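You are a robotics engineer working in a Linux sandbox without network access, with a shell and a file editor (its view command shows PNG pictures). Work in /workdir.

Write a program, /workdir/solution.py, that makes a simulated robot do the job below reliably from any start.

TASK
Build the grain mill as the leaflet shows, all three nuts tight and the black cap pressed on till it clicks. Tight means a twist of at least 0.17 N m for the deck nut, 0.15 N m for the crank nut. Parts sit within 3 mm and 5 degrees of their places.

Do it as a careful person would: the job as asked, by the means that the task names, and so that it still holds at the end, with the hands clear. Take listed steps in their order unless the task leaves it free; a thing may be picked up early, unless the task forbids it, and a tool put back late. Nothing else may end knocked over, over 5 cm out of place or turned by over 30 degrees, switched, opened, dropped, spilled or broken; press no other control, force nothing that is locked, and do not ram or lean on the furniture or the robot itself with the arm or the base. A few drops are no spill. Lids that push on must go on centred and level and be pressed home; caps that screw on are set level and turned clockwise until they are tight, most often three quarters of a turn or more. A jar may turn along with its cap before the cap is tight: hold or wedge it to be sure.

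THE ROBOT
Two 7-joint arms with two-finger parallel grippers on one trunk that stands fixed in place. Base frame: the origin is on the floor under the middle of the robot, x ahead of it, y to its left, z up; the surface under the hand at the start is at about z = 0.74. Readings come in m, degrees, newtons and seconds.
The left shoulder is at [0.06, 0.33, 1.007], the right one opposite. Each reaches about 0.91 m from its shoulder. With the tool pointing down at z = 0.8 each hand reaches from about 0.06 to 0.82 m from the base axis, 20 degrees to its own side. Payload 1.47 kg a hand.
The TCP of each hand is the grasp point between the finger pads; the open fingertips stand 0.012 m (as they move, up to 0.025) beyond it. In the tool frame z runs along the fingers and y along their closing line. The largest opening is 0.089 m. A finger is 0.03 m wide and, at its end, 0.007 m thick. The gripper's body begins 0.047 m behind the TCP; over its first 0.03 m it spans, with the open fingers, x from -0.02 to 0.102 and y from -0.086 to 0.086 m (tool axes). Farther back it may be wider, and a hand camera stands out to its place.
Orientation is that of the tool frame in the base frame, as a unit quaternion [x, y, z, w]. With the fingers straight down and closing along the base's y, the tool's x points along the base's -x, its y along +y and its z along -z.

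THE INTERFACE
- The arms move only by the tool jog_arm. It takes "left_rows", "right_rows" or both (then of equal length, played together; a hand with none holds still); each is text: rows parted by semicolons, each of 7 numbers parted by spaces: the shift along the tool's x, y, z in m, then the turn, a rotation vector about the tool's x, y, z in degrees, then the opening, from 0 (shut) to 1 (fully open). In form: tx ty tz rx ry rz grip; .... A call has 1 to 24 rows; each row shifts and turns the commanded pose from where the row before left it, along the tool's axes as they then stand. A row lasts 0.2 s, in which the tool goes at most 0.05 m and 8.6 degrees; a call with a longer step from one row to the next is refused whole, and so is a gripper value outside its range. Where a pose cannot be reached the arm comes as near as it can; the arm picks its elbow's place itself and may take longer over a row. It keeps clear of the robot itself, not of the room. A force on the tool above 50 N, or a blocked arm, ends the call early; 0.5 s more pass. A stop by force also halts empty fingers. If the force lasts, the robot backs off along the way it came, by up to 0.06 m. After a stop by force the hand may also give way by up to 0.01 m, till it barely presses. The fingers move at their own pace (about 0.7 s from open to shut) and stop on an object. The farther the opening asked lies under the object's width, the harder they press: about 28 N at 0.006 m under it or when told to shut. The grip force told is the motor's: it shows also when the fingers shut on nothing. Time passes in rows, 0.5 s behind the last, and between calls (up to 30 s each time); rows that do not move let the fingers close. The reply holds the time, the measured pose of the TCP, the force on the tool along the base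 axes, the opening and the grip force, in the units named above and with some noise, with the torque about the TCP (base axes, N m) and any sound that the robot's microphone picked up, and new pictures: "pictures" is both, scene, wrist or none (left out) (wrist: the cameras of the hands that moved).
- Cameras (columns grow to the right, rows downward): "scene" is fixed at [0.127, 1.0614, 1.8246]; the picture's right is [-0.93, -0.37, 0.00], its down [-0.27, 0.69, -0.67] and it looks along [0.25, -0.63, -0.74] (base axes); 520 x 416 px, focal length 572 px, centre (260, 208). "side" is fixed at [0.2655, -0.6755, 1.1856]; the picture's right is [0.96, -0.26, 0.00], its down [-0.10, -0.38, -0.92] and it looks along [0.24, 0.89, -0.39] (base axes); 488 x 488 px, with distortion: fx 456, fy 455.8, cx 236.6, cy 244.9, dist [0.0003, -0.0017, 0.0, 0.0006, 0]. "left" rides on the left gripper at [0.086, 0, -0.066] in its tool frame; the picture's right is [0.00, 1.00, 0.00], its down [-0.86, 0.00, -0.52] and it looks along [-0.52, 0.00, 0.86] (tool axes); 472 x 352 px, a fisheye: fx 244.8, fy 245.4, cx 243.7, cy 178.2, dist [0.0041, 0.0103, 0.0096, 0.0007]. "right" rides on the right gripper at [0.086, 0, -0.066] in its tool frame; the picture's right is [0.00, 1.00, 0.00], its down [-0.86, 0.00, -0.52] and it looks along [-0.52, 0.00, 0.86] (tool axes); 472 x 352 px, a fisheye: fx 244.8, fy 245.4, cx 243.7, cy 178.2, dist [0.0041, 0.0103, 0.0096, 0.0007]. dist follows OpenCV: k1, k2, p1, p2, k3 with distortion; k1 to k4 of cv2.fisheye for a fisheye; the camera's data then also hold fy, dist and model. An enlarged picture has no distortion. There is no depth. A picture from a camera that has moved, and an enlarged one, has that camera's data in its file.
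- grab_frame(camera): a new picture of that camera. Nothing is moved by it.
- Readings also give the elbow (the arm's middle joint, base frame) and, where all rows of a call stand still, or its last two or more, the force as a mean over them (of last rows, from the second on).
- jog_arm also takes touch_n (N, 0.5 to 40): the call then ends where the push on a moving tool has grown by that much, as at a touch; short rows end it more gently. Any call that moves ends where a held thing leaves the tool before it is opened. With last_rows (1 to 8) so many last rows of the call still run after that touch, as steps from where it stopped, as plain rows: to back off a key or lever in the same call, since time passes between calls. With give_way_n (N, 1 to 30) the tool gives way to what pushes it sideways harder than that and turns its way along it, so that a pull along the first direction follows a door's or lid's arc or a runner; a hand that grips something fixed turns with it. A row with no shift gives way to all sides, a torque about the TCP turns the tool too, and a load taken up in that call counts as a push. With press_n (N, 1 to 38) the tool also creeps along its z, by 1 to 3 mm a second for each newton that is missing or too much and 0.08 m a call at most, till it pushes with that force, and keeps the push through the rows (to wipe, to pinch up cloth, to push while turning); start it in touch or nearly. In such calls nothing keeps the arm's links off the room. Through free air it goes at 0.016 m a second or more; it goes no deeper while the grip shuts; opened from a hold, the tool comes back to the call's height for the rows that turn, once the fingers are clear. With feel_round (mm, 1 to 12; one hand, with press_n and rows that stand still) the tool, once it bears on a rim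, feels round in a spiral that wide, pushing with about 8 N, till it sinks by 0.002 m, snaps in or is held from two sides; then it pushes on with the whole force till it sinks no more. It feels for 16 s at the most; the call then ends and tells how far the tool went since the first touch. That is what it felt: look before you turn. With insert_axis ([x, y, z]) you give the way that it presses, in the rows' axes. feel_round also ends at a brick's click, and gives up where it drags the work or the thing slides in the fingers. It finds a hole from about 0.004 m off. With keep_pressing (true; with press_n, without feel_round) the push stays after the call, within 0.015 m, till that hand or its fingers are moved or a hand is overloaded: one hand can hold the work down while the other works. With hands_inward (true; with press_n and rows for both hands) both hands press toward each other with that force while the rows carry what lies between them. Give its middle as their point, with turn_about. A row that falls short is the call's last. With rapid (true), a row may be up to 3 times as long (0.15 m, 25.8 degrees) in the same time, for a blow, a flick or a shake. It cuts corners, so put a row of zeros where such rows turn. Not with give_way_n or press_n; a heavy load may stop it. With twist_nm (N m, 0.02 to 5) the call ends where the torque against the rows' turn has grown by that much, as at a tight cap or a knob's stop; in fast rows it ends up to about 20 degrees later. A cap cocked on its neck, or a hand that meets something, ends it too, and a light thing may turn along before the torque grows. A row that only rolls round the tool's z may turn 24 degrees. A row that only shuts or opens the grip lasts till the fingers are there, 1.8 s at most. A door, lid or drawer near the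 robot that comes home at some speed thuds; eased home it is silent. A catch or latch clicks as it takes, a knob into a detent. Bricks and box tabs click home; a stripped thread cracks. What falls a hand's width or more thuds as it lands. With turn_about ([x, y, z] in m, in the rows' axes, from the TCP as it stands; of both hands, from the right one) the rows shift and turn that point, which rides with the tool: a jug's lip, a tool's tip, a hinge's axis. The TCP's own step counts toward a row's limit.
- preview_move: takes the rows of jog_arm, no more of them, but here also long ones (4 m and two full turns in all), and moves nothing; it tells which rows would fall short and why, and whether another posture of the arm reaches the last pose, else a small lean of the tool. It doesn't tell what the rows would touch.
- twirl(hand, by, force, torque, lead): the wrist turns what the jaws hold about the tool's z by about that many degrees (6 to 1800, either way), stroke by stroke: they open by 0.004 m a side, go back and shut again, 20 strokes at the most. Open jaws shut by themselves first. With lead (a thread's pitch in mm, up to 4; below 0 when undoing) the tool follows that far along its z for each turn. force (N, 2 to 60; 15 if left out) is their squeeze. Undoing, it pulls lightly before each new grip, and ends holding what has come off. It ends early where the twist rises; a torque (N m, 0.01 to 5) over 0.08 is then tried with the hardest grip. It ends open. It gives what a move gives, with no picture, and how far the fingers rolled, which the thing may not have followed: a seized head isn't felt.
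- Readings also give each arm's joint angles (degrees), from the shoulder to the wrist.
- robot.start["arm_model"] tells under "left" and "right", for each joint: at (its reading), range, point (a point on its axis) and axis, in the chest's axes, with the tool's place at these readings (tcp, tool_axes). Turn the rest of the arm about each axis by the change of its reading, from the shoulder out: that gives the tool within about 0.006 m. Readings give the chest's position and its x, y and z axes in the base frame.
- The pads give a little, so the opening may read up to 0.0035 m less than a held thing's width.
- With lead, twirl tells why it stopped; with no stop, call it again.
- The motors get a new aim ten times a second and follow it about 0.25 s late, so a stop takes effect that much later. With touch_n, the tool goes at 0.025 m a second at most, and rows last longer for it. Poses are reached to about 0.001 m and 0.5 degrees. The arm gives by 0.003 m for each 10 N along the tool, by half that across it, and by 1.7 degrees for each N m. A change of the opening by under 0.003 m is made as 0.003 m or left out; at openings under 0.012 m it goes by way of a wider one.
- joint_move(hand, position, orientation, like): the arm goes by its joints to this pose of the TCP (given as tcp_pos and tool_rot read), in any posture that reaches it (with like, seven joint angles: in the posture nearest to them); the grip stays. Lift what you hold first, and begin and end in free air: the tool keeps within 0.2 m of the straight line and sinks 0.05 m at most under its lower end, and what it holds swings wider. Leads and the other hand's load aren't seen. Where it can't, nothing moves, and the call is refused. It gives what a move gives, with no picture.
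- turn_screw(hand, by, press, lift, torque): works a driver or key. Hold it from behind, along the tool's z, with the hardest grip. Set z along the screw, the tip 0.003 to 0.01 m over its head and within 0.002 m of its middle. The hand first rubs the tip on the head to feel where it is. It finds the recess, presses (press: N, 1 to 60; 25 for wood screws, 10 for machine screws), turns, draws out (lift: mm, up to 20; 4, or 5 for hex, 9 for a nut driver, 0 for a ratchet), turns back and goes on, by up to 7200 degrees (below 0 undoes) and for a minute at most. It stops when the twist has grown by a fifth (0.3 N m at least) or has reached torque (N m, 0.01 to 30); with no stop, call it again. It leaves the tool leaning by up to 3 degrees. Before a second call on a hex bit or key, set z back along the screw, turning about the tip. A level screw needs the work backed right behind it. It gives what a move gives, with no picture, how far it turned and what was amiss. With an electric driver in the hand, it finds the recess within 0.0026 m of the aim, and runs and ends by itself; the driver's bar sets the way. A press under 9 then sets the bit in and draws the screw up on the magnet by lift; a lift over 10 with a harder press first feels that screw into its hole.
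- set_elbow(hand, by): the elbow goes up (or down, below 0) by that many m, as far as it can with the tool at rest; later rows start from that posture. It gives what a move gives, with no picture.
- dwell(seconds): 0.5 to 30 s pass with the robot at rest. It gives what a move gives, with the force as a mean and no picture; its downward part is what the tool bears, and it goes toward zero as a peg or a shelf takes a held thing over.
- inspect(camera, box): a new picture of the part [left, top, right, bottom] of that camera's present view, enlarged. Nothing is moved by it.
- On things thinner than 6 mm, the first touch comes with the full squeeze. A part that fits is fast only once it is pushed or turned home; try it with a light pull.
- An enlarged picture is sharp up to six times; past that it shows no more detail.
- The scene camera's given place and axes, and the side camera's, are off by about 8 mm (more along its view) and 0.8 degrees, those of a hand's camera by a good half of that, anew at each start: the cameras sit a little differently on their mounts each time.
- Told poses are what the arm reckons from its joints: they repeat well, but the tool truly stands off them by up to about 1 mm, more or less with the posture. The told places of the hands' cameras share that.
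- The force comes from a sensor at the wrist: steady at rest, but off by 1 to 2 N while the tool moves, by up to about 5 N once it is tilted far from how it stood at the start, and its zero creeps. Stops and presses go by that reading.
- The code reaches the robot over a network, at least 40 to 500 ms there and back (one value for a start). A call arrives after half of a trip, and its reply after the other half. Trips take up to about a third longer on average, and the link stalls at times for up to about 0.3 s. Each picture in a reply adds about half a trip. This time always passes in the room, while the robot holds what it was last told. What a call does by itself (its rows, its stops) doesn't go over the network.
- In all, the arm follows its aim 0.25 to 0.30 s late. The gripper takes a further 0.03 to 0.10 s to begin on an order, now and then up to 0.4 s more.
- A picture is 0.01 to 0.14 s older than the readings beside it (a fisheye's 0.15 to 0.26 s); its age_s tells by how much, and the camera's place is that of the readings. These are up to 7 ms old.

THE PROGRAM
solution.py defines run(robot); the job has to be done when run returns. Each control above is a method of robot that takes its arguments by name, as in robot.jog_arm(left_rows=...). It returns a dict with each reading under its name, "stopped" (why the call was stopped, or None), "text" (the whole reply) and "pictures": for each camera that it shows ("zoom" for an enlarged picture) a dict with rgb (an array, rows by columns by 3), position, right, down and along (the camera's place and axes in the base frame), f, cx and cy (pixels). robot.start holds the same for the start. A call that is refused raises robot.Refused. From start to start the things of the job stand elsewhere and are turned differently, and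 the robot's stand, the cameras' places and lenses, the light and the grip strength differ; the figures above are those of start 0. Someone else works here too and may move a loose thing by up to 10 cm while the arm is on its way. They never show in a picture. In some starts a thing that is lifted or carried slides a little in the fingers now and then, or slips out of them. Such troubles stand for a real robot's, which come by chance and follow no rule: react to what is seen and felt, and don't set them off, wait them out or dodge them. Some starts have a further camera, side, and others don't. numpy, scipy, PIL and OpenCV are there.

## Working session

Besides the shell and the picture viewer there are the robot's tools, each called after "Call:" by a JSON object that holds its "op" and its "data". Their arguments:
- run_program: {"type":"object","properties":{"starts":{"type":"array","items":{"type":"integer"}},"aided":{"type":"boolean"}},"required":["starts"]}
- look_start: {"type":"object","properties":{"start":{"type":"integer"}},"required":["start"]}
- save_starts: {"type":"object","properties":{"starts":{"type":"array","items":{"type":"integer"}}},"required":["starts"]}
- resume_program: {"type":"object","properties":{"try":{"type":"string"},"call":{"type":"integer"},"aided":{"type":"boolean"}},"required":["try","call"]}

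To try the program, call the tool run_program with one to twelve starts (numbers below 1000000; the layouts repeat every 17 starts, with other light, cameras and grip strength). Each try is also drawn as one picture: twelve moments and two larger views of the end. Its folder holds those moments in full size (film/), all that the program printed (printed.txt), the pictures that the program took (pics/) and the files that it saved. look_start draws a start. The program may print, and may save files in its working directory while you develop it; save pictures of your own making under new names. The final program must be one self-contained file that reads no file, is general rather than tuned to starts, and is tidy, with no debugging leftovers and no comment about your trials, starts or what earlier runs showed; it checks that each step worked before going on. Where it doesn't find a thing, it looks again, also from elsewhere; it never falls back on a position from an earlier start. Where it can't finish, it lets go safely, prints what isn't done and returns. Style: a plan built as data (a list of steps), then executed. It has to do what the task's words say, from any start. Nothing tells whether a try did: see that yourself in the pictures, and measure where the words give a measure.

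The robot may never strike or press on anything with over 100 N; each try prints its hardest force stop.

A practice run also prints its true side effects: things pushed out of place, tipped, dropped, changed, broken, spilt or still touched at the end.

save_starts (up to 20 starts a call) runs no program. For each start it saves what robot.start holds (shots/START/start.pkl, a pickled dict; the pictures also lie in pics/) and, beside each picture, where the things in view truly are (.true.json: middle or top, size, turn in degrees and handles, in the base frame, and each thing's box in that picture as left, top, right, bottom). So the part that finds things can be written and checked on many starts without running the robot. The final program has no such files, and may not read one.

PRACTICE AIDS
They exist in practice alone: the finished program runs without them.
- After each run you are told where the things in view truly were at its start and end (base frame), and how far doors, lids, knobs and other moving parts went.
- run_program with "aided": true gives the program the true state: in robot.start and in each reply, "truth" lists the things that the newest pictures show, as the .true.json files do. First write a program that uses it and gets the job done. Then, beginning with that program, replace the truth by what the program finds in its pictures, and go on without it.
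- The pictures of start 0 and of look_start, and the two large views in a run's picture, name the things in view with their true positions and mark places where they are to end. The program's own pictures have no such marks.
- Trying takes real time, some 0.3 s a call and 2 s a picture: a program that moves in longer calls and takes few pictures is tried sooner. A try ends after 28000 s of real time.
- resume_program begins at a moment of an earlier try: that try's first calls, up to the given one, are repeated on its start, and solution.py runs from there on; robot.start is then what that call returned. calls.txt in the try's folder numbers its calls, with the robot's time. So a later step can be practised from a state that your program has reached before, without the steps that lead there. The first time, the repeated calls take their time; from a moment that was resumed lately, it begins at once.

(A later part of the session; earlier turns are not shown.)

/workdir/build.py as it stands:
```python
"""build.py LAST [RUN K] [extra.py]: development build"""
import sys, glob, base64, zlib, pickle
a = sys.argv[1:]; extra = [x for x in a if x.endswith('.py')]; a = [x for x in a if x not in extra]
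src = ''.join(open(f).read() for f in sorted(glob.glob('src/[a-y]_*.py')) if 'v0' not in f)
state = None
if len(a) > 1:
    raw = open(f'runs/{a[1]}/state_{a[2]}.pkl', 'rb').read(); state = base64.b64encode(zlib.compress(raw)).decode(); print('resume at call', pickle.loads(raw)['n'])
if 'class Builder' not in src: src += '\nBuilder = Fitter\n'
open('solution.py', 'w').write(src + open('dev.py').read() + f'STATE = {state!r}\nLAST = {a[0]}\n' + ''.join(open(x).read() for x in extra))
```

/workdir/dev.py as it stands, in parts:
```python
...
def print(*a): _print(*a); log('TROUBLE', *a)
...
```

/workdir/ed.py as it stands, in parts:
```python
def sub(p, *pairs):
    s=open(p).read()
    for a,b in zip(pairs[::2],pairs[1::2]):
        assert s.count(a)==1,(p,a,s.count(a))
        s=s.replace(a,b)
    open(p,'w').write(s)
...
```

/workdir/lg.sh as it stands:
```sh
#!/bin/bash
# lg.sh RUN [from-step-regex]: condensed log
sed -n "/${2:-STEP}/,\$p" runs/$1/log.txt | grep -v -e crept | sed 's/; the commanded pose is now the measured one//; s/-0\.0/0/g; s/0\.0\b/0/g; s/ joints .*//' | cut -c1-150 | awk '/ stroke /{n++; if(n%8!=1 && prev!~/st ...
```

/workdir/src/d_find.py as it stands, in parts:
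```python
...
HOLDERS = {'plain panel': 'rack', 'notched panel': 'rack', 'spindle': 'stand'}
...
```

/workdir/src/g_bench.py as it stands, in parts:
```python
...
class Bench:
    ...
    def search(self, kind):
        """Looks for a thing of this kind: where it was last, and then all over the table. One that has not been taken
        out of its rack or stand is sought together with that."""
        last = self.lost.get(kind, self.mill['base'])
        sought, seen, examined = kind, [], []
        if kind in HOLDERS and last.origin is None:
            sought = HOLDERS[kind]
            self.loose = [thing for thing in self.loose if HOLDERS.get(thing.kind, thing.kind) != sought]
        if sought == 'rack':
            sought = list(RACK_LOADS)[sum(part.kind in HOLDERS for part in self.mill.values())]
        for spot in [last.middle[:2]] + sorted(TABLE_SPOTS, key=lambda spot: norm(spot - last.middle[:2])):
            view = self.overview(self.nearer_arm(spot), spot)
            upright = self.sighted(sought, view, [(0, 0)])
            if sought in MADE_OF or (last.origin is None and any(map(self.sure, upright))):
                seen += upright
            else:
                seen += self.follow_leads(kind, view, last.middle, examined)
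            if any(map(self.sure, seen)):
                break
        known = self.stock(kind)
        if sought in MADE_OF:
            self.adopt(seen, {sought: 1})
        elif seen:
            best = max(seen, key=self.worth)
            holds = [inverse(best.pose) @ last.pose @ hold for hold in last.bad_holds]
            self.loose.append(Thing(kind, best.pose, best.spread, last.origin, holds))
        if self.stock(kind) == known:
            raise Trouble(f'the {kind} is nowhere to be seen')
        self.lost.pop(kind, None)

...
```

```bash
cd /workdir && python build.py 1 056_start46 0; cat x_drop.py x_data.py; ./lg.sh 056_start46 | head -50
```

```text
resume at call 59

TESTS = [('back panel', 0), ('left panel', 0), ('drawer', 0), ('drawer', 1), ('bridge', 1), ('spindle', 0), ('gap ring', 1), ('cone burr', 0), ('cone burr', 1),
         ('ring burr', 1), ('ring burr', 2), ('hopper', 1), ('hopper', 2), ('sleeve', 0), ('crank', 1), ('crank grip', 1), ('cap', 1), ('cap', 2), ('crank nut', 1), ('back panel', 0), ('sleeve', 1), ('crank grip', 0)]
def force_drop(bench, step, mode, rng):
    thing = bench.stock(step.kind)[0]
    spot = list(itertools.islice(bench.bare_spots(replace(thing, kind='deck')), 12)); spot = spot[rng.integers(len(spot))]
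    seats = [frame((*spot, TABLE + 120), (0, 0, t)) for t in rng.permutation(np.arange(0, 360, 45))[:4]]
    choice = bench.fetch(thing, seats); arm = choice.arm
    bench.travel(arm, seats[choice.seat] @ inverse(arm.in_hand))
    if mode:
        tools = [tool_pose((*spot, TABLE + (130 if mode == 1 else 150)), arm.azimuth(seats[0]) + b, 88) for b in (0, 25, -25, 50, -50)]
        tool = min(tools[:3] if mode == 2 else rng.permutation(tools), key=lambda t: arm.strain(t) > 1.5)
        bench.travel(arm, tool)
        if mode == 2:
            arm.follow([tool @ spin(z=k * 8) for k in range(1, 21)])
            arm.follow([arm.aim @ spin(y=-k * 6) for k in range(1, 1)] + [arm.aim])
        else: arm.move(raised(tool, -45))
    log('FORCED', step.kind, mode, arm.pose @ arm.in_hand)
    thing.pose = arm.pose @ arm.in_hand; arm.held = None; arm.jaws(FULL_OPENING); bench.lose(thing)
    arm.move(raised(arm.aim @ shift(z=-40), 40))
    if mode == 2: arm.follow([arm.aim @ spin(z=-k * 8) for k in range(1, 21)])
def recover(bench, step):
    step = replace(step, turns=bench.turns(step))
    thing = bench.supply(step); choice = bench.fetch(thing, bench.seats(step), step.slide)
    bench.view_mill = lambda *a, **k: None
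    bench.travel(choice.arm, choice.arm.within_reach(raised(bench.seats(step)[choice.seat], 110) @ inverse(choice.arm.in_hand))); bench.confirm_hold(choice.arm)
    log('  held as', choice.arm.held.pose)
def extra(bench, robot):
    rng = np.random.default_rng(int(1e4 * abs(sum(robot.start['left_tcp_pos']))) + SEED); done = set(); real = bench.mill
    for name, mode in [TESTS[i] for i in rng.permutation(len(TESTS))]:
        if name in done or len(done) >= COUNT: continue
        done.add(name); step = steps_named(name)[0]; n = robot.n
        log('TEST', name, mode, '#%d' % n); bench.mill = real
        try: bench.clear_hands(); force_drop(bench, step, mode, rng)
        except (Trouble, IndexError, ValueError) as e: log('RESULT', name, mode, 'no drop', e); continue
        bench.mill = bench.ahead(step).mill
        ok = carry_out(bench, Task('recover ' + name, recover, (step,)))
        log('RESULT', name, mode, ok, robot.n - n)
    bench.mill = real; bench.clear_hands()
SEED, COUNT = 0, 4

NAMES = {'plain panel': 'plain back panel', 'notched panel': 'notched side panel', 'drawer': 'meal drawer', 'bridge': 'spindle bridge', 'spindle': 'square spindle', 'gap ring': 'gap ring',
         'cone burr': 'cone burr', 'sleeve': 'bearing sleeve', 'deck': 'mill deck', 'ring burr': 'ring burr', 'hopper': 'copper hopper', 'crank': 'mill crank', 'crank grip': 'crank grip', 'deck nut': 'deck nut'}
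def pack(v): return dict(rgb=v.rgb, tool=v.tool, pose=v.pose, opening=v.opening, f=v.focal, cx=v.centre[0] + .5, cy=v.centre[1] + .5)
def round_views(bench, arm, point, radius):
    out = []
    for turn in (-110, 0, 110):
        def cost(choice):
            off_turn, lean, distance = choice
            tool = arm.pose_to_see(point, arm.azimuth(frame(point)) + turn + off_turn, lean, distance, 3)
            return arm.strain(tool) + abs(off_turn) / 40 + abs(lean) / 15 + distance / 100, tool
        options = sorted(map(cost, itertools.product((-30, -15, 0, 15, 30), (-20, -10, 0, 10, 20, 30, 40), (290, 350))), key=lambda e: e[0])
        tool = next((t for c, t in options if np.isfinite(c) and bench.gap(arm, t, 89, 29) >= 28), None)
        if tool is None: continue
        bench.travel(arm, tool, 89)
        out.append([pack(arm.picture(point + r * np.vstack([np.eye(3), -np.eye(3)]))) for r in ((radius + 35, 130) if turn == 0 else (radius + 35,))])
    return out
def extra(bench, robot):
    rng = np.random.default_rng(int(1e4 * abs(sum(robot.start['left_tcp_pos'])))); cases = []
    kinds = [k for k in rng.permutation(list(NAMES)) if k != 'notched panel'][:7]
    for kind in kinds:
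        try:
            bench.clear_hands()
            if not bench.stock(kind): continue
            thing = bench.stock(kind)[0]
            others = [t for t in bench.loose if t is not thing and t.kind not in ('rack', 'stand', 'spindle', *HOLDERS) and t.pose[0, 3] < 700 and norm(t.middle[:2] - thing.middle[:2]) > 80 and t.origin is None]
            on = bench.mill['base'] if rng.random() < 0.4 else others[rng.integers(len(others))]
            a = rng.uniform(0, 6.28); r = rng.uniform(30, 75) if on.kind == 'base' else rng.uniform(.3, .8) * (on.shape.radius + thing.shape.radius * .6)
            xy = on.middle[:2] + r * np.array([np.cos(a), np.sin(a)]); top = TABLE + (135 if on.kind == 'base' else rng.uniform(85, 130))
            seats = [frame((*xy, top), (0, 0, t)) for t in rng.permutation(np.arange(0, 360, 45))[:4]]
            choice = bench.fetch(thing, seats); arm = choice.arm
            bench.travel(arm, seats[choice.seat] @ inverse(arm.in_hand))
            thing.pose = arm.pose @ arm.in_hand; arm.held = None; arm.jaws(arm.held_width + 12); bench.lose(thing); arm.move(raised(arm.aim, 60))
            arm = bench.nearer_arm(xy); over = bench.overview(arm, xy)
            T = robot.last.get('truth') or robot.grab_frame(camera=arm.side)['truth']
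            t = min((t for t in T if t['name'] == NAMES[kind]), key=lambda t: norm(1000 * np.array(t['centre'][:2]) - xy))
            point = 1000 * np.array(t['centre']); log('CASE', kind, 'on', on.kind, xy, point, t['tilt'])
            lead = over.on_level(over.project(point), TABLE + 25)
            views = round_views(bench, arm, (lead + point) / 2 + rng.normal(0, 4, 3), thing.shape.radius)
            cases.append(dict(kind=kind, drop=thing.pose, truth=t, all=T, over=pack(over), views=views, bodies=[(x.kind, x.pose) for x in (*bench.loose, *bench.mill.values())], walls=[(s.low, s.high, p) for s, p in bench.walls], side=arm.side))
            pickle.dump(cases, open('cases.pkl', 'wb'))
            thing.pose = frame(point - thing.shape.middle); thing.kind = 'gone ' + kind; SHAPES[thing.kind] = SHAPES[kind]; bench.loose.append(thing)
        except (Trouble, ValueError, IndexError) as e: log('SKIP', kind, e)
    bench.clear_hands()
STEP -2 find the parts #0 cpu 1
survey 20
STEP -1 move the parts  #59 cpu 26
STEP 0 back panel #59 cpu 27
  #62 look l plain panel sup 0.64 len 501 d [-0.8 1.1 0.3 0.2 -0.1 -0.3]
  choose left w 7.80 lean 10 bearing 74 slide 0 at <692.0 352.8 746.0|74.5 0.2>
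  #65 look l plain panel sup 0.69 len 345 d [0.2 -0.2 0.2 0 0.2 0.1]
  #67 settle n 2 was [-0.8 0 -0.9 0 -0.4 -0.2] is [0 0.5 0.1 -0.3 -0.1 -0.2]
  #69 jaws 0 -> 8.0 F [-0.5 0 -0.1]
  #73 look l plain panel* sup 0.66 len 348 d [-0.1 0.6 0.8 0 -0.2 0]
   #75 jog_arm stopped in row 2 (left hand): the held thing left the tool
TROUBLE fit the back panel: the plain panel slipped out of the fingers
DROP plain panel #75 at <669.4 50.3 903.2|-81.5 0> origin <692.2 352.5 746.2|74.5 0.1> w 0.00
  #76 jaws 15.0 -> 14.7 F [-0.2 -0.1 -0.2]
SEARCH plain panel
FOUND <424.5 276.1 731.6|-165.1 106.9>
MAKEROOM plain panel
RELAY deck <408.9 222.1 738.8|92.8 1.7>
  #121 look l deck sup 0.70 len 973 d [1.0 0.7 1.0 -0.8 -1.4 0]
  choose left w 39 lean 0 bearing 3 slide 0 at <409.9 222.9 739.8|92.7 0.1>
  #124 look l deck sup 0.69 len 889 d [0.1 -0.1 0.3 0 0 0]
  #125 settle n 1 was [-0.5 0.4 -0.1 0.3 0.2 0.2] is [-0.2 -0.3 0 -0.2 0 -0.2]
  #127 jaws 29.0 -> 35.5 F [-0.8 -0.2 0.5]
  #130 look l deck* sup 0.71 len 777 d [0.1 1.1 0.1 0 0 0.1]
SETDOWN deck <365.0 -50 740|45.0 0>
  #133 look l deck* sup 0.71 len 781 d [-0.1 0.1 -0.2 0.1 0 0]
  #135 settle n 2 was [-0.4 0.4 -1.1 0.1 -0.5 -0.1] is [0.6 0.1 0.2 -0.2 0.1 -0.1]
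  #138 jaws 42.5 -> 41.9 F [-0.4 -0.4 -0.1]
MAKEROOM plain panel
TROUBLE fit the back panel: no hand can get at the plain panel
SEARCH plain panel
FOUND <533.3 316.0 746.6|-0.4 8.5>
  #180 look l plain panel sup 0.29 len 340 d [11.4 6.7 5.4 0.9 -5.4 1.0]
TROUBLE fit the back panel: the plain panel is no longer where it was
SEARCH plain panel
FOUND <540.7 381.6 740.3|0.3 0.6>
  #222 look l plain panel sup 0.36 len 501 d [2.8 8.9 -15.6 0.7 -0.8 0.4]
  choose left w 7.80 lean 0 bearing 1 slide 0 at <543.5 390.5 724.7|0.7 1.5>
  #225 look l plain panel sup 0.45 len 501 d [-1.8 0.6 -16.8 -0.8 1.7 -0.5]
  #226 settle n 1 was [-0.5 -2.5 16.8 0.6 -1.7 0.6] is [0 0.4 0.3 -0.1 0.1 0.1]
  #228 jaws 0 -> 0 F [-0.5 -0.5 0.1]
TROUBLE fit the back panel: the fingers missed the plain panel
  #229 jaws 8.0 -> 8.0 F [-0.4 -0.5 0.3]
  #233 look l plain panel sup 0.49 len 501 d [-2.9 0.1 3.6 -0.6 1.7 -0.2]
  choose left w 7.80 lean 0 bearing 0 slide 0 at <538.8 391.2 711.6|0 2.6>
  #236 look l plain panel sup 0.47 len 501 d [-6.0 -1.1 -9.3 -0.9 -1.4 0.2]
  #238 settle n 2 was [7.3 -0.3 9.3 0.8 1.2 -0.3] is [-0.5 -0.3 0 0.1 0.2 0]
  #240 jaws 0 -> 0 F [-0.5 -0.7 0.5]
TROUBLE fit the back panel: the fingers missed the plain panel
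  #241 jaws 8.0 -> 8.0 F [0.1 -1.0 1.5]
```

```bash
cd /workdir && python - <<'E'
from ed import *
sub('src/g_bench.py', '''out of its rack or stand is sought together with that."""''', '''out of its rack or stand is at first sought together with that."""''',
'''        if kind in HOLDERS and last.origin is None:''', '''        if kind in HOLDERS and last.origin is None and sum(thing.kind == kind for thing in self.phantoms) < 3:''')
E
awk 'length>120 {print FILENAME": "FNR}' src/*.py; python build.py 1 056_start46 0
```

```text
src/d_find.py: 356
resume at call 59
```

Call:
{"op": "resume_program", "data": {"try": "056_start46", "call": 59}}

```text
start 46: the program ran to its end; ended at 162 s after 29 calls; force stops 0; side effects: none; picture: runs/060_start46/film.png
truly, at the start (base frame, m): mill base middle [0.621, 0.039, 0.798], turned -85.0 degrees; notched side panel middle [0.658, 0.362, 0.783], turned -106.0 degrees; plain back panel middle [0.692, 0.353, 0.783], turned -106.0 degrees; notched side panel middle [0.727, 0.343, 0.783], turned -106.0 degrees; meal drawer middle [0.667, 0.206, 0.776], turned 30.0 degrees; spindle bridge middle [0.529, 0.222, 0.75], turned -78.0 degrees; square spindle middle [0.668, -0.115, 0.806], turned -85.0 degrees; gap ring middle [0.737, -0.041, 0.743], turned 50.0 degrees; cone burr middle [0.428, -0.295, 0.75], turned -165.0 degrees; bearing sleeve middle [0.507, -0.157, 0.765], turned -75.0 degrees; mill deck middle [0.41, 0.223, 0.746], turned -88.0 degrees; ring burr middle [0.532, -0.224, 0.753], turned 143.0 degrees; copper hopper middle [0.684, -0.249, 0.762], turned 107.0 degrees; mill crank middle [0.391, 0.046, 0.766], turned -34.0 degrees; crank grip middle [0.474, -0.026, 0.755], turned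 93.0 degrees; deck nut middle [0.477, 0.128, 0.746], turned 144.0 degrees
truly, at the end (base frame, m): mill base middle [0.621, 0.039, 0.798], turned -85.0 degrees; notched side panel middle [0.657, 0.362, 0.783], turned -106.0 degrees; plain back panel middle [0.724, -0.09, 0.748], turned -63.0 degrees; notched side panel middle [0.727, 0.343, 0.783], turned -106.0 degrees; meal drawer middle [0.667, 0.206, 0.776], turned 30.0 degrees; spindle bridge middle [0.529, 0.222, 0.75], turned -78.0 degrees; square spindle middle [0.667, -0.115, 0.806], turned -84.0 degrees; gap ring middle [0.74, -0.041, 0.744], turned 50.0 degrees; cone burr middle [0.428, -0.295, 0.75], turned -165.0 degrees; bearing sleeve middle [0.507, -0.157, 0.765], turned -75.0 degrees; mill deck middle [0.41, 0.223, 0.746], turned -88.0 degrees; ring burr middle [0.532, -0.224, 0.753], turned 143.0 degrees; copper hopper middle [0.684, -0.249, 0.762], turned 107.0 degrees; mill crank middle [0.391, 0.046, 0.766], turned -34.0 degrees; crank grip middle [0.474, -0.026, 0.755], turned 93.0 degrees; deck nut middle [0.477, 0.128, 0.746], turned 144.0 degrees
fit the back panel: the plain panel slipped out of the fingers
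FAILED TypeError("can't multiply sequence by non-int of type 'numpy.bool'")
```

```bash
cd /workdir && cat runs/060_start46/log.txt | cut -c1-200 | tail -30; cat src/d_find.py | sed -n 1,360p
```

```text
TROUBLE fit the back panel: the plain panel slipped out of the fingers
DROP plain panel #74 at <671.2 58.2 901.9|-76.7 0.3> origin <692.3 352.6 746.3|74.5 0.1> w 0.00
  #75 jaws 15.0 -> 14.7 F [-0.3 -0.2 -0.1] joints [-2, 41, 38, 67, -18, 72, -46] [21, 36, 0, 67, 8, 71, -58]
SEARCH plain panel
  #81 crept [0.0 0.0 0.4]
EXAMINED #88 plain panel [719.6 -85.7 762.7] -> [723.5 -89.9 747.8] tilt 86 0.68 askew
  assert carry_out(bench, task), 'gave up'
           ~~~~~~~~~^^^^^^^^^^^^^
  File "solution.py", line 2677, in carry_out
    task.action(builder, *task.steps)
    ~~~~~~~~~~~^^^^^^^^^^^^^^^^^^^^^^
  File "solution.py", line 2376, in fit
    self.place(step)
    ~~~~~~~~~~^^^^^^
  File "solution.py", line 2361, in place
    thing = self.supply(step)
  File "solution.py", line 2168, in supply
    self.search(step.kind)
    ~~~~~~~~~~~^^^^^^^^^^^
  File "solution.py", line 2714, in g
    r = f(self, *a, **k)
  File "solution.py", line 1707, in search
    seen += self.follow_leads(kind, view, last.middle, examined)
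            ~~~~~~~~~~~~~~~~~^^^^^^^^^^^^^^^^^^^^^^^^^^^^^^^^^^^
  File "solution.py", line 1741, in follow_leads
    seen += [sighting] * (sighting.score > 0.33)
            ~~~~~~~~~~~^~~~~~~~~~~~~~~~~~~~~~~~~
TypeError: can't multiply sequence by non-int of type 'numpy.bool'

TROUBLE FAILED TypeError("can't multiply sequence by non-int of type 'numpy.bool'")


# ----------------------------------------------------------------------------
# Finding things on the table
# ----------------------------------------------------------------------------

TABLE = 740.0
TABLE_SPAN = (200, 920)     # from its near edge to as far as a hand reaches

# Brightness, redness and blueness as log ratios to the table's: means, then spreads.
PAINTS = {
    'table': ((-0.1, 0.0, 0.0), (0.3, 0.02, 0.022)),
    'light wood': ((-0.45, 0.31, -0.19), (0.35, 0.04, 0.04)),
    'dark wood': ((-1.05, 0.35, -0.09), (0.35, 0.06, 0.07)),
    'green': ((-0.75, -0.13, 0.04), (0.25, 0.045, 0.04)),
    'steel': ((-0.1, 0.1, 0.14), (0.4, 0.035, 0.04)),
    'iron': ((-0.7, 0.05, 0.13), (0.3, 0.04, 0.06)),
    'black': ((-1.3, 0.06, 0.14), (0.3, 0.06, 0.07)),
    'brass': ((-0.35, 0.26, -0.58), (0.5, 0.1, 0.14)),
    'copper': ((-1.1, 0.8, -0.47), (0.4, 0.16, 0.16)),
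    'red': ((-0.9, 0.8, 0.05), (0.3, 0.2, 0.06)),
}
PAINT_FAMILIES = (('steel', 'iron', 'black'), ('light wood', 'dark wood'))     # their tints run into each other

# Each thing's paint, and the least turn about its axis that leaves its look the same (0: round).
LOOKS = {
    'base': ('green', 360),
    'full rack': ('light wood', 180), 'rack with two': ('light wood', 180), 'rack with one': ('light wood', 360),
    'plain panel': ('light wood', 180), 'notched panel': ('light wood', 180), 'drawer': ('dark wood', 360),
    'bridge': ('steel', 180), 'stand': ('dark wood', 0), 'spindle': ('steel', 90), 'gap ring': ('red', 0),
    'cone burr': ('iron', 90), 'deck': ('light wood', 180), 'ring burr': ('iron', 0), 'deck nut': ('brass', 0),
    'hopper': ('copper', 180), 'sleeve': ('brass', 0), 'crank': ('green', 360), 'crank nut': ('steel', 0),
    'crank grip': ('dark wood', 0), 'cap': ('black', 0),
}

HOLDERS = {'plain panel': 'rack', 'notched panel': 'rack', 'spindle': 'stand'}
STOCK = {kind: 2 if kind == 'deck nut' else 1 for kind in LOOKS
         if kind not in ('base', 'rack with two', 'rack with one', *HOLDERS)}
MADE_OF = {name: [('rack', (0, 0, 0))] + [('notched panel' if y else 'plain panel', (0, y, 6)) for y in slots]
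           for name, slots in RACK_LOADS.items()}
MADE_OF['stand'] = [('stand', (0, 0, 0)), ('spindle', (0, 0, 5))]

# Spreads of shift and turn for a thing that stands flat on the table, one that lies on something, and one in a holder.
STANDING, PROPPED = (8, 8, 0.5, 0.1, 0.1, 6), (8, 8, 8, 6, 6, 5)
LARGE = 45      # from this radius on, one picture tells whether a thing lies flat
IN_HOLDER = {'rack': (8, 8, 0.6, 3, 0.2, 3), 'stand': (4, 4, 0.5, 2, 2, 8)}


def tints_of(view):
    logs = np.log(cv2.GaussianBlur(view.rgb.astype(np.float32), (0, 0), 0.9) + 8)
    return np.stack([logs[..., 1], logs[..., 0] - logs[..., 1], logs[..., 2] - logs[..., 1]], -1)


def paint_masks(view, overview=None):
    """For each paint, which pixels may show it. For a close view, the table's tint is taken from an overview."""
    some = tints_of(overview or view)[::4, ::4].reshape(-1, 3)
    green = some[(some[:, 1] < -0.03) & (some[:, 2] < 0.05) & (some[:, 0] > np.percentile(some[:, 0], 30))]
    tints = tints_of(view) - np.median(green if len(green) else some, 0)
    off = {name: norm((tints - np.float32(mean)) / np.float32(spread)) for name, (mean, spread) in PAINTS.items()}
    return {name: (far < 3.2) & (far <= off['table']) for name, far in off.items()}


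def blobs(mask, least, most):
    """The pixels of each patch of the mask whose area lies between these."""
    mask = cv2.morphologyEx(mask.astype(np.uint8), cv2.MORPH_OPEN, np.ones((2, 2), np.uint8))
    count, labels, stats, _ = cv2.connectedComponentsWithStats(cv2.morphologyEx(mask, cv2.MORPH_CLOSE, np.ones((3, 3))))
    return [np.argwhere(labels == i)[:, ::-1] for i in range(1, count) if least <= stats[i, cv2.CC_STAT_AREA] <= most]


def square_headings(view, blob):
    """The two headings, short of a quarter turn, along or across which most of a patch's edges run."""
    near = np.zeros(view.size[::-1], np.uint8)
    near[blob[:, 1], blob[:, 0]] = 1
    rows, columns = np.nonzero(cv2.dilate(near, np.ones((5, 5))))
    gx, gy = (slope[rows, columns] for slope in view.slopes)
    xx, xy, yy = np.sum(gx * gx, 1), np.sum(gx * gy, 1), np.sum(gy * gy, 1)
    across = 0.5 * np.arctan2(2 * xy, xx - yy)
    pixels = np.stack([columns, rows], 1)
    run = view.on_level(pixels + np.stack([-np.sin(across), np.cos(across)], 1), TABLE) - view.on_level(pixels, TABLE)
    votes = np.bincount(np.round(np.degrees(np.arctan2(run[:, 1], run[:, 0]))).astype(int) % 90, np.sqrt(xx + yy), 90)
    votes = sum(np.roll(votes, step) * (3 - abs(step)) for step in range(-2, 3))
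    first = int(np.argmax(votes))
    return first, int(np.argmax(votes * (np.abs(wrap(np.arange(90) - first, 90)) > 8)))


def match(shape, pose, view, bodies=()):
    """How well the shape's edges lie on the picture's (0 to 1)."""
    return best_shift(shape, pose, view, np.zeros((1, 3)), 1, bodies)[1]


def patch_of(view, pixels):
    """The convex patch round these pixels, as a mask."""
    hull = cv2.convexHull(np.round(pixels).astype(np.int32))
    return cv2.fillConvexPoly(np.zeros(view.size[::-1], np.uint8), hull, 1)


def bare_share(patch, masks):
    """How much of a band round the patch is bare table."""
    band = cv2.dilate(patch, np.ones((11, 11))) > cv2.dilate(patch, np.ones((5, 5)))
    return masks['table'][band].mean() if band.any() else 0.0


@dataclass
class Sighting:
    kind: str
    pose: np.ndarray
    spread: tuple
    score: float

    @property
    def middle(self):
        return apply(self.pose, SHAPES[self.kind].middle)


def resting(shape, tipped=0.0, side=0.0):
    """The pose in which the shape rests on the level z = 0 with its middle over the origin, after it has been turned
    about its axis by the side and then tipped."""
    pose = spin(y=tipped) @ spin(z=side) @ frame(-shape.middle)
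    return raised(pose, -apply(pose, shape.crease_points)[:, 2].min())


def sightings(kind, view, masks, tipped=0.0, side=0.0):
    """Each place where the view seems to show this kind of thing on the table, tipped in this way."""
    shape, (paint, period) = SHAPES[kind], LOOKS[kind]
    rest = resting(shape, tipped, side)
    scale = view.scale(view.on_level(view.centre, TABLE))
    extent = np.ptp(apply(rest, shape.sparse), axis=0) / scale
    footprint = extent[0] * extent[1]
    slack = 1 + int(shape.radius / scale > 30) + int(shape.radius / scale > 70)
    spread = PROPPED if kind == 'deck' else STANDING

    def rated(pose):
        pose = fit_edges(shape, pose, view, belief(spread), widths=(slack + 1,) * 2 * slack + (1.5, 1, 1)).pose
        outline = view.project(apply(pose, shape.sparse))
        patch = patch_of(view, outline)
        painted = masks[paint][patch > 0].mean() if patch.any() else 0.0
        score = match(shape, pose, view) * math.sqrt(painted * view.shows(outline).mean()) * bare_share(patch, masks)
        return Sighting(kind, pose, spread, score)

    quarters, more_turns = (range(0, 360, 90), list(range(0, 360, 12))) if tipped % 180 else (range(0, period, 90), [])
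    found, shifts = [], grid(5 + 0.4 * shape.radius, slack * scale)
    for blob in blobs(masks[paint], 0.15 * footprint, 2.5 * footprint + extent[0] * extent[2]):
        x, y, _ = view.on_level(blob.mean(0), TABLE + apply(rest, shape.middle)[2])
        if not view.shows(blob.mean(0), 0.4 * shape.radius / scale) or bare_share(patch_of(view, blob), masks) < 0.15:
            continue
        turns = [first + quarter for first in square_headings(view, blob) for quarter in quarters] + more_turns
        tries = [best_shift(shape, frame((x, y, TABLE), (0, 0, turn)) @ rest, view, shifts, slack)
                 for turn in turns or [0]]
        tries.sort(key=lambda entry: -entry[1])
        found += [rated(pose) for pose, score in tries[:4] if score > 0.35]
    return found


def masks_without(view, bodies):
    """The paint masks as if these bodies were bare table."""
    known = np.zeros(view.size[::-1], bool)
    for shape, pose in bodies:
        known |= cv2.dilate(patch_of(view, view.project(apply(pose, shape.sparse))), np.ones((3, 3))) > 0
    return {paint: mask | known if paint == 'table' else mask & ~known for paint, mask in paint_masks(view).items()}


def best_together(seen, wanted, worth):
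    """Settles look-alikes: one sighting a spot, of the kinds wanted, with the most worth in all.

    The sightings have to be sorted, the best first."""
    spots = {}
    for sighting in seen:
        middle = sighting.middle[:2]
        spot = next((spot for spot in spots if norm(middle - spot) < 12), tuple(middle))
        spots.setdefault(spot, {}).setdefault(sighting.kind, sighting)
    table = [[spot.get(kind) for spot in spots.values()] for kind, count in wanted.items() for _ in range(count)]
    gains = [[worth(entry) ** 2 if entry else 0 for entry in row] for row in table]
    pairs = zip(*linear_sum_assignment(gains, maximize=True))
    return [table[row][column] for row, column in pairs if table[row][column]]


def above_table(shape, pose):
    """The pose, raised if the shape would reach into the table."""
    return raised(pose, max(TABLE - apply(pose, shape.sparse)[:, 2].min(), 0))


def overlap(one, other):
    """Whether two things, given as (shape, pose), cannot both be there."""
    def depth(body, intruder):
        points = apply(inverse(body[1]) @ intruder[1], intruder[0].sparse)
        return -min(solid.distance(points).min() for solid in body[0].solids)

    gap = norm((apply(one[1], one[0].middle) - apply(other[1], other[0].middle))[:2])
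    return gap < 10 or max(depth(one, other), depth(other, one)) > 2.5


def leaflets(view, masks):
    """A slab, as (shape, pose), for each leaflet in view. They lean back from a foot that faces the robot."""
    scale = view.scale(view.on_level(view.centre, TABLE))
    within_reach = view.on_level(np.indices(view.size).T, TABLE)[..., 0] < TABLE_SPAN[1]
    slabs = []
    for blob in blobs(masks['steel'] & within_reach, 4000 / scale ** 2, np.inf):
        x, y, _ = view.on_level(blob, TABLE).T
        foot = np.percentile(x, 0.5)
        sides = np.percentile(y[x < foot + 25], (0.5, 99.5)) + (-10, 10)
        slabs.append((Shape([Box((0, 60), sides, (0, 290))], pitch=12), frame((foot, 0, TABLE), (0, 25, 0))))
    return slabs


# ----------------------------------------------------------------------------
# Finding a thing that has fallen, however it lies
# ----------------------------------------------------------------------------

MARGIN = 35.0                   # how far round a thing it is sought
ASKEW = (2, 2, 1.5, 3, 3, 3)    # the spreads of one that does not rest on the table in a known way

# The things whose two ends are alike, and the axis about which a half turn swaps them.
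REVERSIBLE = {'plain panel': (1, 0, 0),
              **dict.fromkeys(('gap ring', 'deck', 'deck nut', 'sleeve', 'crank nut', 'crank grip'), (1, 1, 0))}


def lead_at(shape, view, patch, bodies):
    """Where the shape's middle may be if it shows at these pixels: a little over whatever is there to bear it."""
    heights = TABLE + np.arange(0, 250, 4)
    rays = np.array([view.on_level(patch[::len(patch) // 40 + 1], z) for z in heights])
    covered = hidden(rays.reshape(-1, 3), view.pose[:3, 3], bodies).reshape(len(heights), -1)
    level = np.median(heights[np.argmin(covered, 0)])
    return view.on_level(cv2.minEnclosingCircle(np.float32(patch))[0], level + 0.4 * shape.radius)


def leads(kind, view, things, walls):
    """A point for each patch of this kind's paint that none of the known things accounts for."""
    shape, paint = SHAPES[kind], LOOKS[kind][0]
    family = next((family for family in PAINT_FAMILIES if paint in family), (paint,))
    alike = [thing.body for thing in things if LOOKS.get(thing.kind, LOOKS['full rack'])[0] in family]
    narrow, middling, wide = np.sort(shape.high - shape.low) / view.scale(view.on_level(view.centre, TABLE))
    points = [lead_at(shape, view, blob, [thing.body for thing in things])
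              for blob in blobs(masks_without(view, alike + walls)[paint], narrow * middling / 6, 3 * middling * wide)]
    return [point for point in points if TABLE_SPAN[0] < point[0] < TABLE_SPAN[1]]


def tidied(kind, pose):
    """Of the poses that look the same, the one nearest to a known way of resting; and that way, on the table there."""
    shape, period = SHAPES[kind], LOOKS[kind][1]
    if kind in REVERSIBLE and tilt(pose) > 90:
        pose = pose @ turned(frame(), shape.middle, 180 * unit(np.array(REVERSIBLE[kind])))
    if kind == 'cone burr' and 45 < tilt(pose) < 160:       # it rolls as if it were round
        period = 0
    poses = [pose @ spin(z=turn) for turn in range(0, 360, period or 2)]
    rests = [resting(shape, *fall) for fall in [(0, 0), *FALLS.get(kind, ())]]
    pose, rest = max(itertools.product(poses, rests), key=lambda pair: pair[0][2, :3] @ pair[1][2, :3])
    return pose, frame((*apply(pose, shape.middle)[:2], TABLE), (0, 0, heading(pose @ inverse(rest)))) @ rest


class PoseHunt:
    """Seeks a kind of thing near a point, in any pose, from views of several sides and their masks of its paint."""
    CELLS = 56
    # The rounds in which a swarm of poses climbs: how many are kept, their scatter, and the blurs of paint and edges.
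    COARSE = [(800, 18, 1.0, 10)] * 3 + [(400, 10, 0.8, 8)] * 4 + [(200, 6, 0.6, 5)] * 4
    FINE = [(400, 10, 0.8, 8)] * 4 + [(200, 6, 0.6, 5)] * 3 + [(100, 3, 0.6, 3)] * 5

    def __init__(self, kind, point, views, masks, bodies):
        self.kind, self.point, self.views, self.masks, self.bodies = kind, point, views, masks, bodies
        self.shape = shape = SHAPES[kind]
        self.random = np.random.default_rng(0)
        self.pitch = 2 * (shape.radius + MARGIN) / self.CELLS
        self.corner = point - shape.radius - MARGIN
        self.places = self.corner + self.pitch * (np.moveaxis(np.indices((self.CELLS,) * 3), 0, -1) + 0.5)
        self.paint = self.agreement(self.places.reshape(-1, 3)).reshape(self.places.shape[:3])
        some = self.random.permutation(len(shape.crease_points))[:120]
        self.points, self.tangents = shape.crease_points[some] - shape.middle, shape.crease_tangents[some]
        self.outward = shape.outward(shape.crease_points[some])

    def agreement(self, places):
        """For each place, how well the views agree that it shows the paint; below 0 where something else is."""
        shares = []
        for view, mask in zip(self.views, self.masks):
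            pixels = view.project(places)
            x, y = np.clip(np.round(pixels).astype(int), 0, view.size - 1).T
            wide = cv2.dilate(np.uint8(mask), np.ones((int(1.5 * self.pitch / view.scale(self.point)) + 1,) * 2))
            shares.append(np.where(view.shows(pixels), wide[y, x], 0.3))
        for view, share in zip(self.views, shares):
            doubtful = np.flatnonzero((share == 0) & (np.sum(shares, 0) >= 1))
            share[doubtful[hidden(places[doubtful], view.pose[:3, 3], self.bodies)]] = 0.8
        taken = places[:, 2] < TABLE - self.pitch
        for shape, pose in self.bodies:
            taken |= shape.distance(apply(inverse(pose), places), 1) < -self.pitch
        return np.where(taken, -1, np.mean(shares, 0) ** 2)

    def rate(self, turns, middles, count, blur, slack):
        """How well so many of the shape's edge points lie on the paint and on the views' edges, in each pose."""
        paint = gaussian_filter(self.paint, blur) - 0.5 * np.maximum(gaussian_filter(self.paint, 4), 0)
        axes = turns.inv().as_matrix()
        placed = self.points[:count] @ axes + middles[:, None]
        cells = np.clip((placed - self.corner) / self.pitch, 0, self.CELLS - 1).astype(int)
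        scores = paint[tuple(cells.T)].mean(0) - np.maximum(norm(middles - self.point) - 30, 0) / 50
        for view in self.views:
            pixels = view.project(placed)
            along = view.project(placed + self.tangents[:count] @ axes) - pixels
            direction = np.round(np.arctan2(along[..., 0], -along[..., 1]) / np.pi * 8).astype(int) % 8
            x, y = np.moveaxis(np.clip(np.round(pixels).astype(int), 0, view.size - 1), -1, 0)
            facing = np.sum((self.outward[:count] @ axes) * unit(view.pose[:3, 3] - middles)[:, None], -1) > -0.3
            edges = np.sum(view.edge_maps(slack)[direction, y, x] * facing, 1) / (facing.sum(1) + 1)
            scores += 2 * edges / len(self.views)
        return scores

    def climb(self, turns, middles, rounds, litter=12):
        """Replaces each of the first poses by the best of a litter round it, again and again. Returns them sorted."""
        for keep, scatter, blur, slack in rounds:
            parents = np.repeat(np.arange(min(keep, len(middles))), litter)
            steps = scatter * np.resize(np.linspace(0, 1, litter), len(parents))[:, None] \
                * self.random.normal(size=(2, len(parents), 3))
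            turns = Rotation.from_rotvec(steps[0], degrees=True) * turns[parents]
            middles = middles[parents] + np.radians(steps[1]) * self.shape.radius / 2
            scores = self.rate(turns, middles, 60 if scatter > 6 else 120, blur, slack)
            best = np.arange(0, len(parents), litter) + scores.reshape(-1, litter).argmax(1)
            best = best[np.argsort(-scores[best])]
            turns, middles = turns[best], middles[best]
        return turns, middles

    def candidates(self, count=40000):
        """Poses that differ in look, the likeliest first. The best are also tried on their other sides."""
        weights = np.maximum(self.paint, 0) ** 4 * np.exp(-(norm(self.places - self.point) / 30) ** 2) + 1e-12
        middles = self.random.choice(self.places.reshape(-1, 3), count, p=weights.ravel() / weights.sum())
        middles += self.random.normal(size=(count, 3)) * max(self.shape.distance(self.shape.middle[None], 30)[0], 0)
        turns = Rotation.random(count, self.random)
        order = np.argsort(-self.rate(turns, middles, 40, 1.2, 10))
        turns, middles = self.climb(turns[order], middles[order], self.COARSE)
        sides = Rotation.concatenate([Rotation.create_group('O')] * 2)
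        turns, middles = self.climb(Rotation.concatenate([*(turns[i] * sides for i in range(4)), turns]),
                                    np.vstack([np.repeat(middles[:4], len(sides), 0), middles]), self.FINE)
        poses, points = [], self.points + self.shape.middle
        for turn, middle in zip(turns.as_rotvec(degrees=True), middles):
            pose = frame(middle, turn) @ frame(-self.shape.middle)
            if all(np.abs(self.shape.distance(apply(inverse(other) @ pose, points))).mean() > self.shape.radius / 50
                   for other in poses):
                poses.append(pose)
        return poses

    def refined(self, pose, spread):
        """The pose fitted to the edges of all views, and how well they bear it out (0 to 1)."""
        for widths in ((5, 4, 3), (2, 1.5, 1)):
            prior = belief(spread)
            for view in self.views:
                fit = fit_edges(self.shape, pose, view, prior, self.bodies, widths)
                pose, prior = fit.pose, prior + fit.information
        fits = [fit_edges(self.shape, pose, view, prior, self.bodies, (1,)) for view in self.views]
        support = np.average([fit.support for fit in fits], weights=[fit.length + 1 for fit in fits])
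        return pose, support * self.credit(pose)

    def credit(self, pose):
        """How far the paint bears the pose out (0 to 1); not at all where it lies in something that is known."""
        points = apply(pose, self.points + self.shape.middle)
        if any(np.mean(shape.distance(apply(inverse(other), points)) < 1) > 0.65 for shape, other in self.bodies):
            return 0.0
        cells = np.clip((points - self.corner) / self.pitch, 0, self.CELLS - 1).astype(int)
        return min(np.maximum(self.paint[tuple(cells.T)], 0).mean() / 0.5, 1)

    def best(self, hints):
        """The best sighting. One that rests on the table, as the hinted poses do, wins where there is doubt."""
        fits = sorted((self.refined(pose, (5, 5, 5, 8, 8, 8)) for pose in self.candidates()[:16]), key=lambda fit: -fit[1])
        flat = [self.refined(pose, STANDING) for pose in hints + [tidied(self.kind, pose)[1] for pose, _ in fits[:3]]]
        return max([Sighting(self.kind, tidied(self.kind, fits[0][0])[0], ASKEW, fits[0][1])]
                   + [Sighting(self.kind, pose, STANDING, 1.05 * score) for pose, score in flat],
                   key=lambda sighting: sighting.score)
```

```bash
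cd /workdir && grep -n '[])] \* (' src/*.py | cut -c1-170; python -c "import numpy as np; print(np.__version__, np.linalg.LinAlgError.__mro__)"; cat src/e_arm.py
```

```text
src/d_find.py:81:    votes = sum(np.roll(votes, step) * (3 - abs(step)) for step in range(-2, 3))
src/e_arm.py:131:        from_trunk = norm(tools[..., :2, 3] - WRIST_TO_TCP * tools[..., :2, 2] - self.shoulder[:2] * (1, -0.45))
src/e_arm.py:232:        return rays[:, :2] * (bent / np.maximum(off, 1e-9))[:, None] * [self.lens['f'], self.lens['fy']] \
src/g_bench.py:127:        poses = [start] * (opening < arm.opening) + arm.route(*up, *across[1:], *down, target)
src/g_bench.py:290:                seen += [sighting] * (sighting.score > 0.33)
src/g_bench.py:291:                points += [sighting.middle] * (sighting.score > 0.2)       # it may lie at the edge of those views
src/h_work.py:125:        away = np.array([norm(change_between(near, tool) * (1, 1, 1, 8, 8, 8)) for tool in tools])
src/h_work.py:340:        rests = [(0, 0)] * (thing.kind != 'spindle') + FALLS.get(thing.kind, [])
2.3.5 (<class 'numpy.linalg.LinAlgError'>, <class 'ValueError'>, <class 'Exception'>, <class 'BaseException'>, <class 'object'>)


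# ----------------------------------------------------------------------------
# One arm: reach, moves and pictures
# ----------------------------------------------------------------------------

UPPER_ARM, FOREARM, WRIST_OFFSET, WRIST_TO_TCP = 297.7, 351.2, 76.0, 247.0
ROWS_A_CALL = 24


class Trouble(Exception):
    """A step did not go as it should."""


class OutOfReach(Trouble):
    """The arm fell short of a pose."""


class Dropped(Trouble):
    """The held part has left the fingers."""


def tool_pose(position, bearing, lean=0.0):
    """Fingers down, the camera toward the bearing, and the fingertips swung that way by the lean."""
    return frame(position, (0, 0, bearing)) @ spin(y=-lean) @ spin(x=180)


def bearing_of(tool):
    return math.degrees(math.atan2(tool[0, 1], -tool[1, 1]))


def plumb(tool):
    return tool_pose(tool[:3, 3], bearing_of(tool))


def way_out(tool):
    """Upward, as nearly as the open pads can slide off what is between them."""
    return unit(UP - tool[2, 1] * tool[:3, 1])


def drawn_out(tool, length):
    return moved(tool, length * way_out(tool))


def workable(tools, lean):
    """Which of these poses have the fingers within this lean of downward, and the pads not far from side by side."""
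    return (tools[..., 2, 2] < -math.cos(math.radians(lean))) & (np.abs(tools[..., 2, 1]) < 0.8)


class Arm:
    def __init__(self, robot, side):
        self.robot, self.side = robot, side
        self.outward = 1 if side == 'left' else -1
        start = robot.start
        self.shoulder = 1000 * (np.array(start['chest position']) + start['arm_model'][side]['point'][0])
        self.lens = start['pictures'][side]
        self.frame_size = np.array(self.lens['rgb'].shape[1::-1])
        self.clicked = False
        self.held = self.dropped = self.in_hand = self.held_width = None
        self.note(start)
        self.aim, self.opening = self.pose, FULL_OPENING
        self.mount = self.told_mount = inverse(self.pose) @ told_pose(self.lens)
        self.parking = tool_pose((560, 600 * self.outward, 1050), 30 * self.outward)

    def call(self, control, **arguments):
        try:
            return getattr(self.robot, control)(**arguments)
        except self.robot.Refused as refusal:
            raise Trouble(f'the robot refused: {refusal}') from None

    def note(self, reply):
        """Takes over this arm's readings."""
        self.reply = reply
        self.pose = frame(1000 * np.array(reply[f'{self.side}_tcp_pos']))
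        self.pose[:3, :3] = Rotation.from_quat(reply[f'{self.side}_tool_rot']).as_matrix()
        self.force = np.array(reply[f'{self.side}_contact_force'])
        self.torque = np.array(reply[f'{self.side}_ft_torque'])
        self.width = 1000 * reply[f'{self.side}_gripper_width']
        self.joints = reply[f'{self.side}_joint angles']
        self.at_rest = False
        self.clicked |= any(word in str(reply.get('heard')) for word in ('snap', 'click'))
        if self.held and ('left the tool' in str(reply.get('stopped')) or self.width < self.held_width - 4):
            self.aim, self.dropped, self.held = self.pose, self.held, None
            raise Dropped(f'the {self.dropped.kind} slipped out of the fingers')

    @property
    def widest(self):
        """The opening that leaves the camera the best view without letting go of anything."""
        return self.opening if self.held else FULL_OPENING

    def load(self, tool):
        """What the hand holds, as a list of bodies, with the tool at this pose."""
        return [(self.held.shape, tool @ self.in_hand)] if self.held else []

    # Reach

    def azimuth(self, pose):
        x, y, _ = pose[:3, 3] - self.shoulder
        return math.degrees(math.atan2(y, x))

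    def posture(self, tools):
        """Wrist distance, joint angles and three points of the forearm with the elbow up, for a stack of tool poses."""
        along = tools[..., :3, 2]
        foot = tools[..., :3, 3] - WRIST_TO_TCP * along - self.shoulder
        offset = unit(foot * [1, 1, 0])
        for _ in range(6):
            wrist = foot - WRIST_OFFSET * offset
            span = norm(wrist)
            level = unit(wrist * [1, 1, 0])
            rise = np.arcsin(wrist[..., 2] / span)
            bend_low = np.arccos(np.clip((span ** 2 + FOREARM ** 2 - UPPER_ARM ** 2) / (2 * span * FOREARM), -1, 1))
            bend_high = np.arccos(np.clip((span ** 2 - FOREARM ** 2 + UPPER_ARM ** 2) / (2 * span * UPPER_ARM), -1, 1))
            pitch = (rise - bend_low - math.radians(12.75))[..., None]
            forearm, above = level * np.cos(pitch) + UP * np.sin(pitch), UP * np.cos(pitch) - level * np.sin(pitch)
            offset = unit(forearm - along * np.sum(forearm * along, -1, keepdims=True))
        mirror = -self.outward
        joints = np.degrees([
            mirror * np.arctan2(level[..., 1], level[..., 0]),
            math.radians(79.84) - rise - bend_high,
            0 * span,
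            math.radians(22.9) + bend_low + bend_high,
            mirror * np.arctan2(np.sum(along * np.cross(UP, level), -1), -np.sum(along * above, -1)),
            np.arccos(np.clip(np.sum(forearm * along, -1), -1, 1)),
            mirror * np.arctan2(-np.sum(offset * tools[..., :3, 1], -1), np.sum(offset * tools[..., :3, 0], -1))])
        return span, joints, np.array([self.shoulder + wrist - back * forearm for back in (0, 100, 200)])

    def strain(self, tools):
        """0 for poses that suit the arm, more near its limits, and infinite beyond them."""
        tools = np.asarray(tools)
        span, joints, _ = self.posture(tools)
        from_trunk = norm(tools[..., :2, 3] - WRIST_TO_TCP * tools[..., :2, 2] - self.shoulder[:2] * (1, -0.45))
        slack = np.array([(644 - span) / 45, (span - 200) / 100, (165 - np.abs(joints[6])) / 30,
                          (joints[5] - 12) / 25, (115 - np.abs(joints[4])) / 60, (from_trunk - 230) / 80])
        return np.where(slack.min(0) < 0, np.inf, np.sum(np.maximum(1 - slack, 0) ** 2, 0))

    # Moves

    def line(self, start, end, step=45.0, turn=8.0):
        """Poses along a straight move; the wrist rolls the way that keeps it within its range."""
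        first, last = (self.azimuth(p) + wrap(bearing_of(p) - self.azimuth(p)) for p in (start, end))
        unturned = spin(z=-first) @ start
        rest = rotation_vector(inverse(unturned) @ spin(z=-last) @ end)
        way = end[:3, 3] - start[:3, 3]
        count = max(1, math.ceil(norm(way) / step), math.ceil((abs(last - first) + norm(rest)) / turn))
        poses = []
        for part in np.arange(1, count + 1) / count:
            pose = spin(z=first + part * (last - first)) @ unturned @ frame(turn=part * rest)
            pose[:3, 3] = start[:3, 3] + part * way
            poses.append(pose)
        return poses

    def sweep(self, start, end):
        """Like line; but the hand hangs plumb in between where a far lean would stretch the wrist straight."""
        ways = [start, end]
        if min(tilt(start), tilt(end)) < 135 and self.posture(np.array(self.line(start, end)))[1][5].min() < 20:
            ways[1:1] = plumb(start), plumb(end)
        return [pose for one, other in zip(ways, ways[1:]) for pose in self.line(one, other, step=30)]

    def rows(self, poses, openings):
        steps = [inverse(a) @ b for a, b in zip([self.aim] + poses, poses)]
        return '; '.join(' '.join(f'{v:.6f}' for v in (*s[:3, 3] / 1000, *rotation_vector(s), o / FULL_OPENING))
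                         for s, o in zip(steps, openings))

    def follow(self, poses, openings=None, **options):
        """Jogs through the poses. Returns why it stopped early, or None."""
        openings = openings or [self.opening] * len(poses)
        for first in range(0, len(poses), ROWS_A_CALL):
            part = slice(first, first + ROWS_A_CALL)
            reply = self.call('jog_arm', **{f'{self.side}_rows': self.rows(poses[part], openings[part])}, **options)
            self.note(reply)
            self.aim, self.opening = poses[part][-1], openings[part][-1]
            reason = reply['stopped'] or next((key for key in reply if 'out of reach' in key), None)
            if reason:
                self.rest()                 # the arm springs back after a stop
                self.aim = self.pose
                return reason
        return None

    def route(self, *targets, step=45.0):
        return [pose for start, end in zip((self.aim,) + targets, targets) for pose in self.line(start, end, step)]

    def move(self, *targets, step=45.0, **options):
        return self.follow(self.route(*targets, step=step), **options)

    def settle(self, target):
        """Aims anew, in free air, till the readings agree with the target."""
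        for _ in range(2):
            miss = change_between(self.pose, target)
            if norm(miss[:2]) < 0.45 and abs(miss[2]) < 0.9 and norm(miss[3:]) < 0.4:
                break
            self.aim = self.pose
            self.move(target, target, step=15)

    def within_reach(self, pose):
        """The pose, drawn toward the shoulder if the arm cannot stretch that far."""
        inward = unit((self.shoulder - pose[:3, 3]) * [1, 1, 0])
        while self.posture(pose)[0] > 642:
            pose = moved(pose, 2 * inward)
        return pose

    def stretched(self, pose):
        """The pose, pushed away from the shoulder till the upper arm leans forward."""
        outward = unit((pose[:3, 3] - self.shoulder) * [1, 1, 0])
        while self.posture(pose)[1][1] < 15:
            pose = moved(pose, 5 * outward)
        return pose

    def jaws(self, opening):
        self.follow([self.aim], [float(np.clip(opening, 0, FULL_OPENING))])

    def rest(self):
        """Waits till the readings stand still."""
        while not self.at_rest:
            before = self.pose
            self.note(self.call('dwell', seconds=0.5))
            self.at_rest = norm(before[:3, 3] - self.pose[:3, 3]) < 1.0

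    def unwind(self, target):
        """Goes to the pose by its joints, into the plain elbow-up posture."""
        self.note(self.call('joint_move', hand=self.side, position=list(target[:3, 3] / 1000),
                            orientation=list(Rotation.from_matrix(target[:3, :3]).as_quat()),
                            like=[float(j) for j in self.posture(target)[1]]))
        self.aim = target

    # Pictures

    def fisheye_pixels(self, tool, points):
        rays = apply(inverse(tool @ self.mount), points)
        off = np.hypot(rays[:, 0], rays[:, 1])
        angle = np.arctan2(off, rays[:, 2])
        bent = angle * (1 + sum(k * angle ** (2 * i + 2) for i, k in enumerate(self.lens['dist'])))
        return rays[:, :2] * (bent / np.maximum(off, 1e-9))[:, None] * [self.lens['f'], self.lens['fy']] \
            + [self.lens['cx'], self.lens['cy']]

    def would_see(self, tool, points):
        """Which points the camera would see past the fingers and what they hold."""
        pixels = self.fisheye_pixels(tool, points)
        in_frame = np.all((pixels > 10) & (pixels < self.frame_size - 10), 1)
        bodies = [(finger_shape(round(self.opening)), tool), *self.load(tool)]
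        return in_frame & ~hidden(points, (tool @ self.mount)[:3, 3], bodies)

    def picture(self, points, most=300):
        """An enlarged picture that takes in these points. The arm has to be at rest, since pictures come late."""
        self.rest()
        pixels, size = self.fisheye_pixels(self.pose, points), self.frame_size
        low, high = np.clip(pixels.min(0), 0, size), np.clip(pixels.max(0), 0, size)
        side = int(np.clip((high - low).max() + 12, 78, most))
        corner = np.clip((low + high - side) / 2, 0, size - side).astype(int)
        box = [int(v) for v in (*corner, *(corner + side))]
        zoom = self.call('inspect', camera=self.side, box=box)['pictures']['zoom']
        tool = told_pose(zoom) @ inverse(self.told_mount)       # the camera's axes are told more finely than the tool's
        tool[:3, 3] = self.pose[:3, 3]
        return View(zoom, tool, self.mount, self.width)

    def pose_to_see(self, point, bearing, lean, distance, above=5.0):
        """The tool pose that has the point at this distance, so far off the lens axis, away from the fingers."""
        tool = tool_pose((0, 0, 0), bearing, lean)
        ray = distance * np.array([0, -math.sin(math.radians(above)), math.cos(math.radians(above))])
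        return moved(tool, np.asarray(point) - apply(tool @ self.mount, ray))
```

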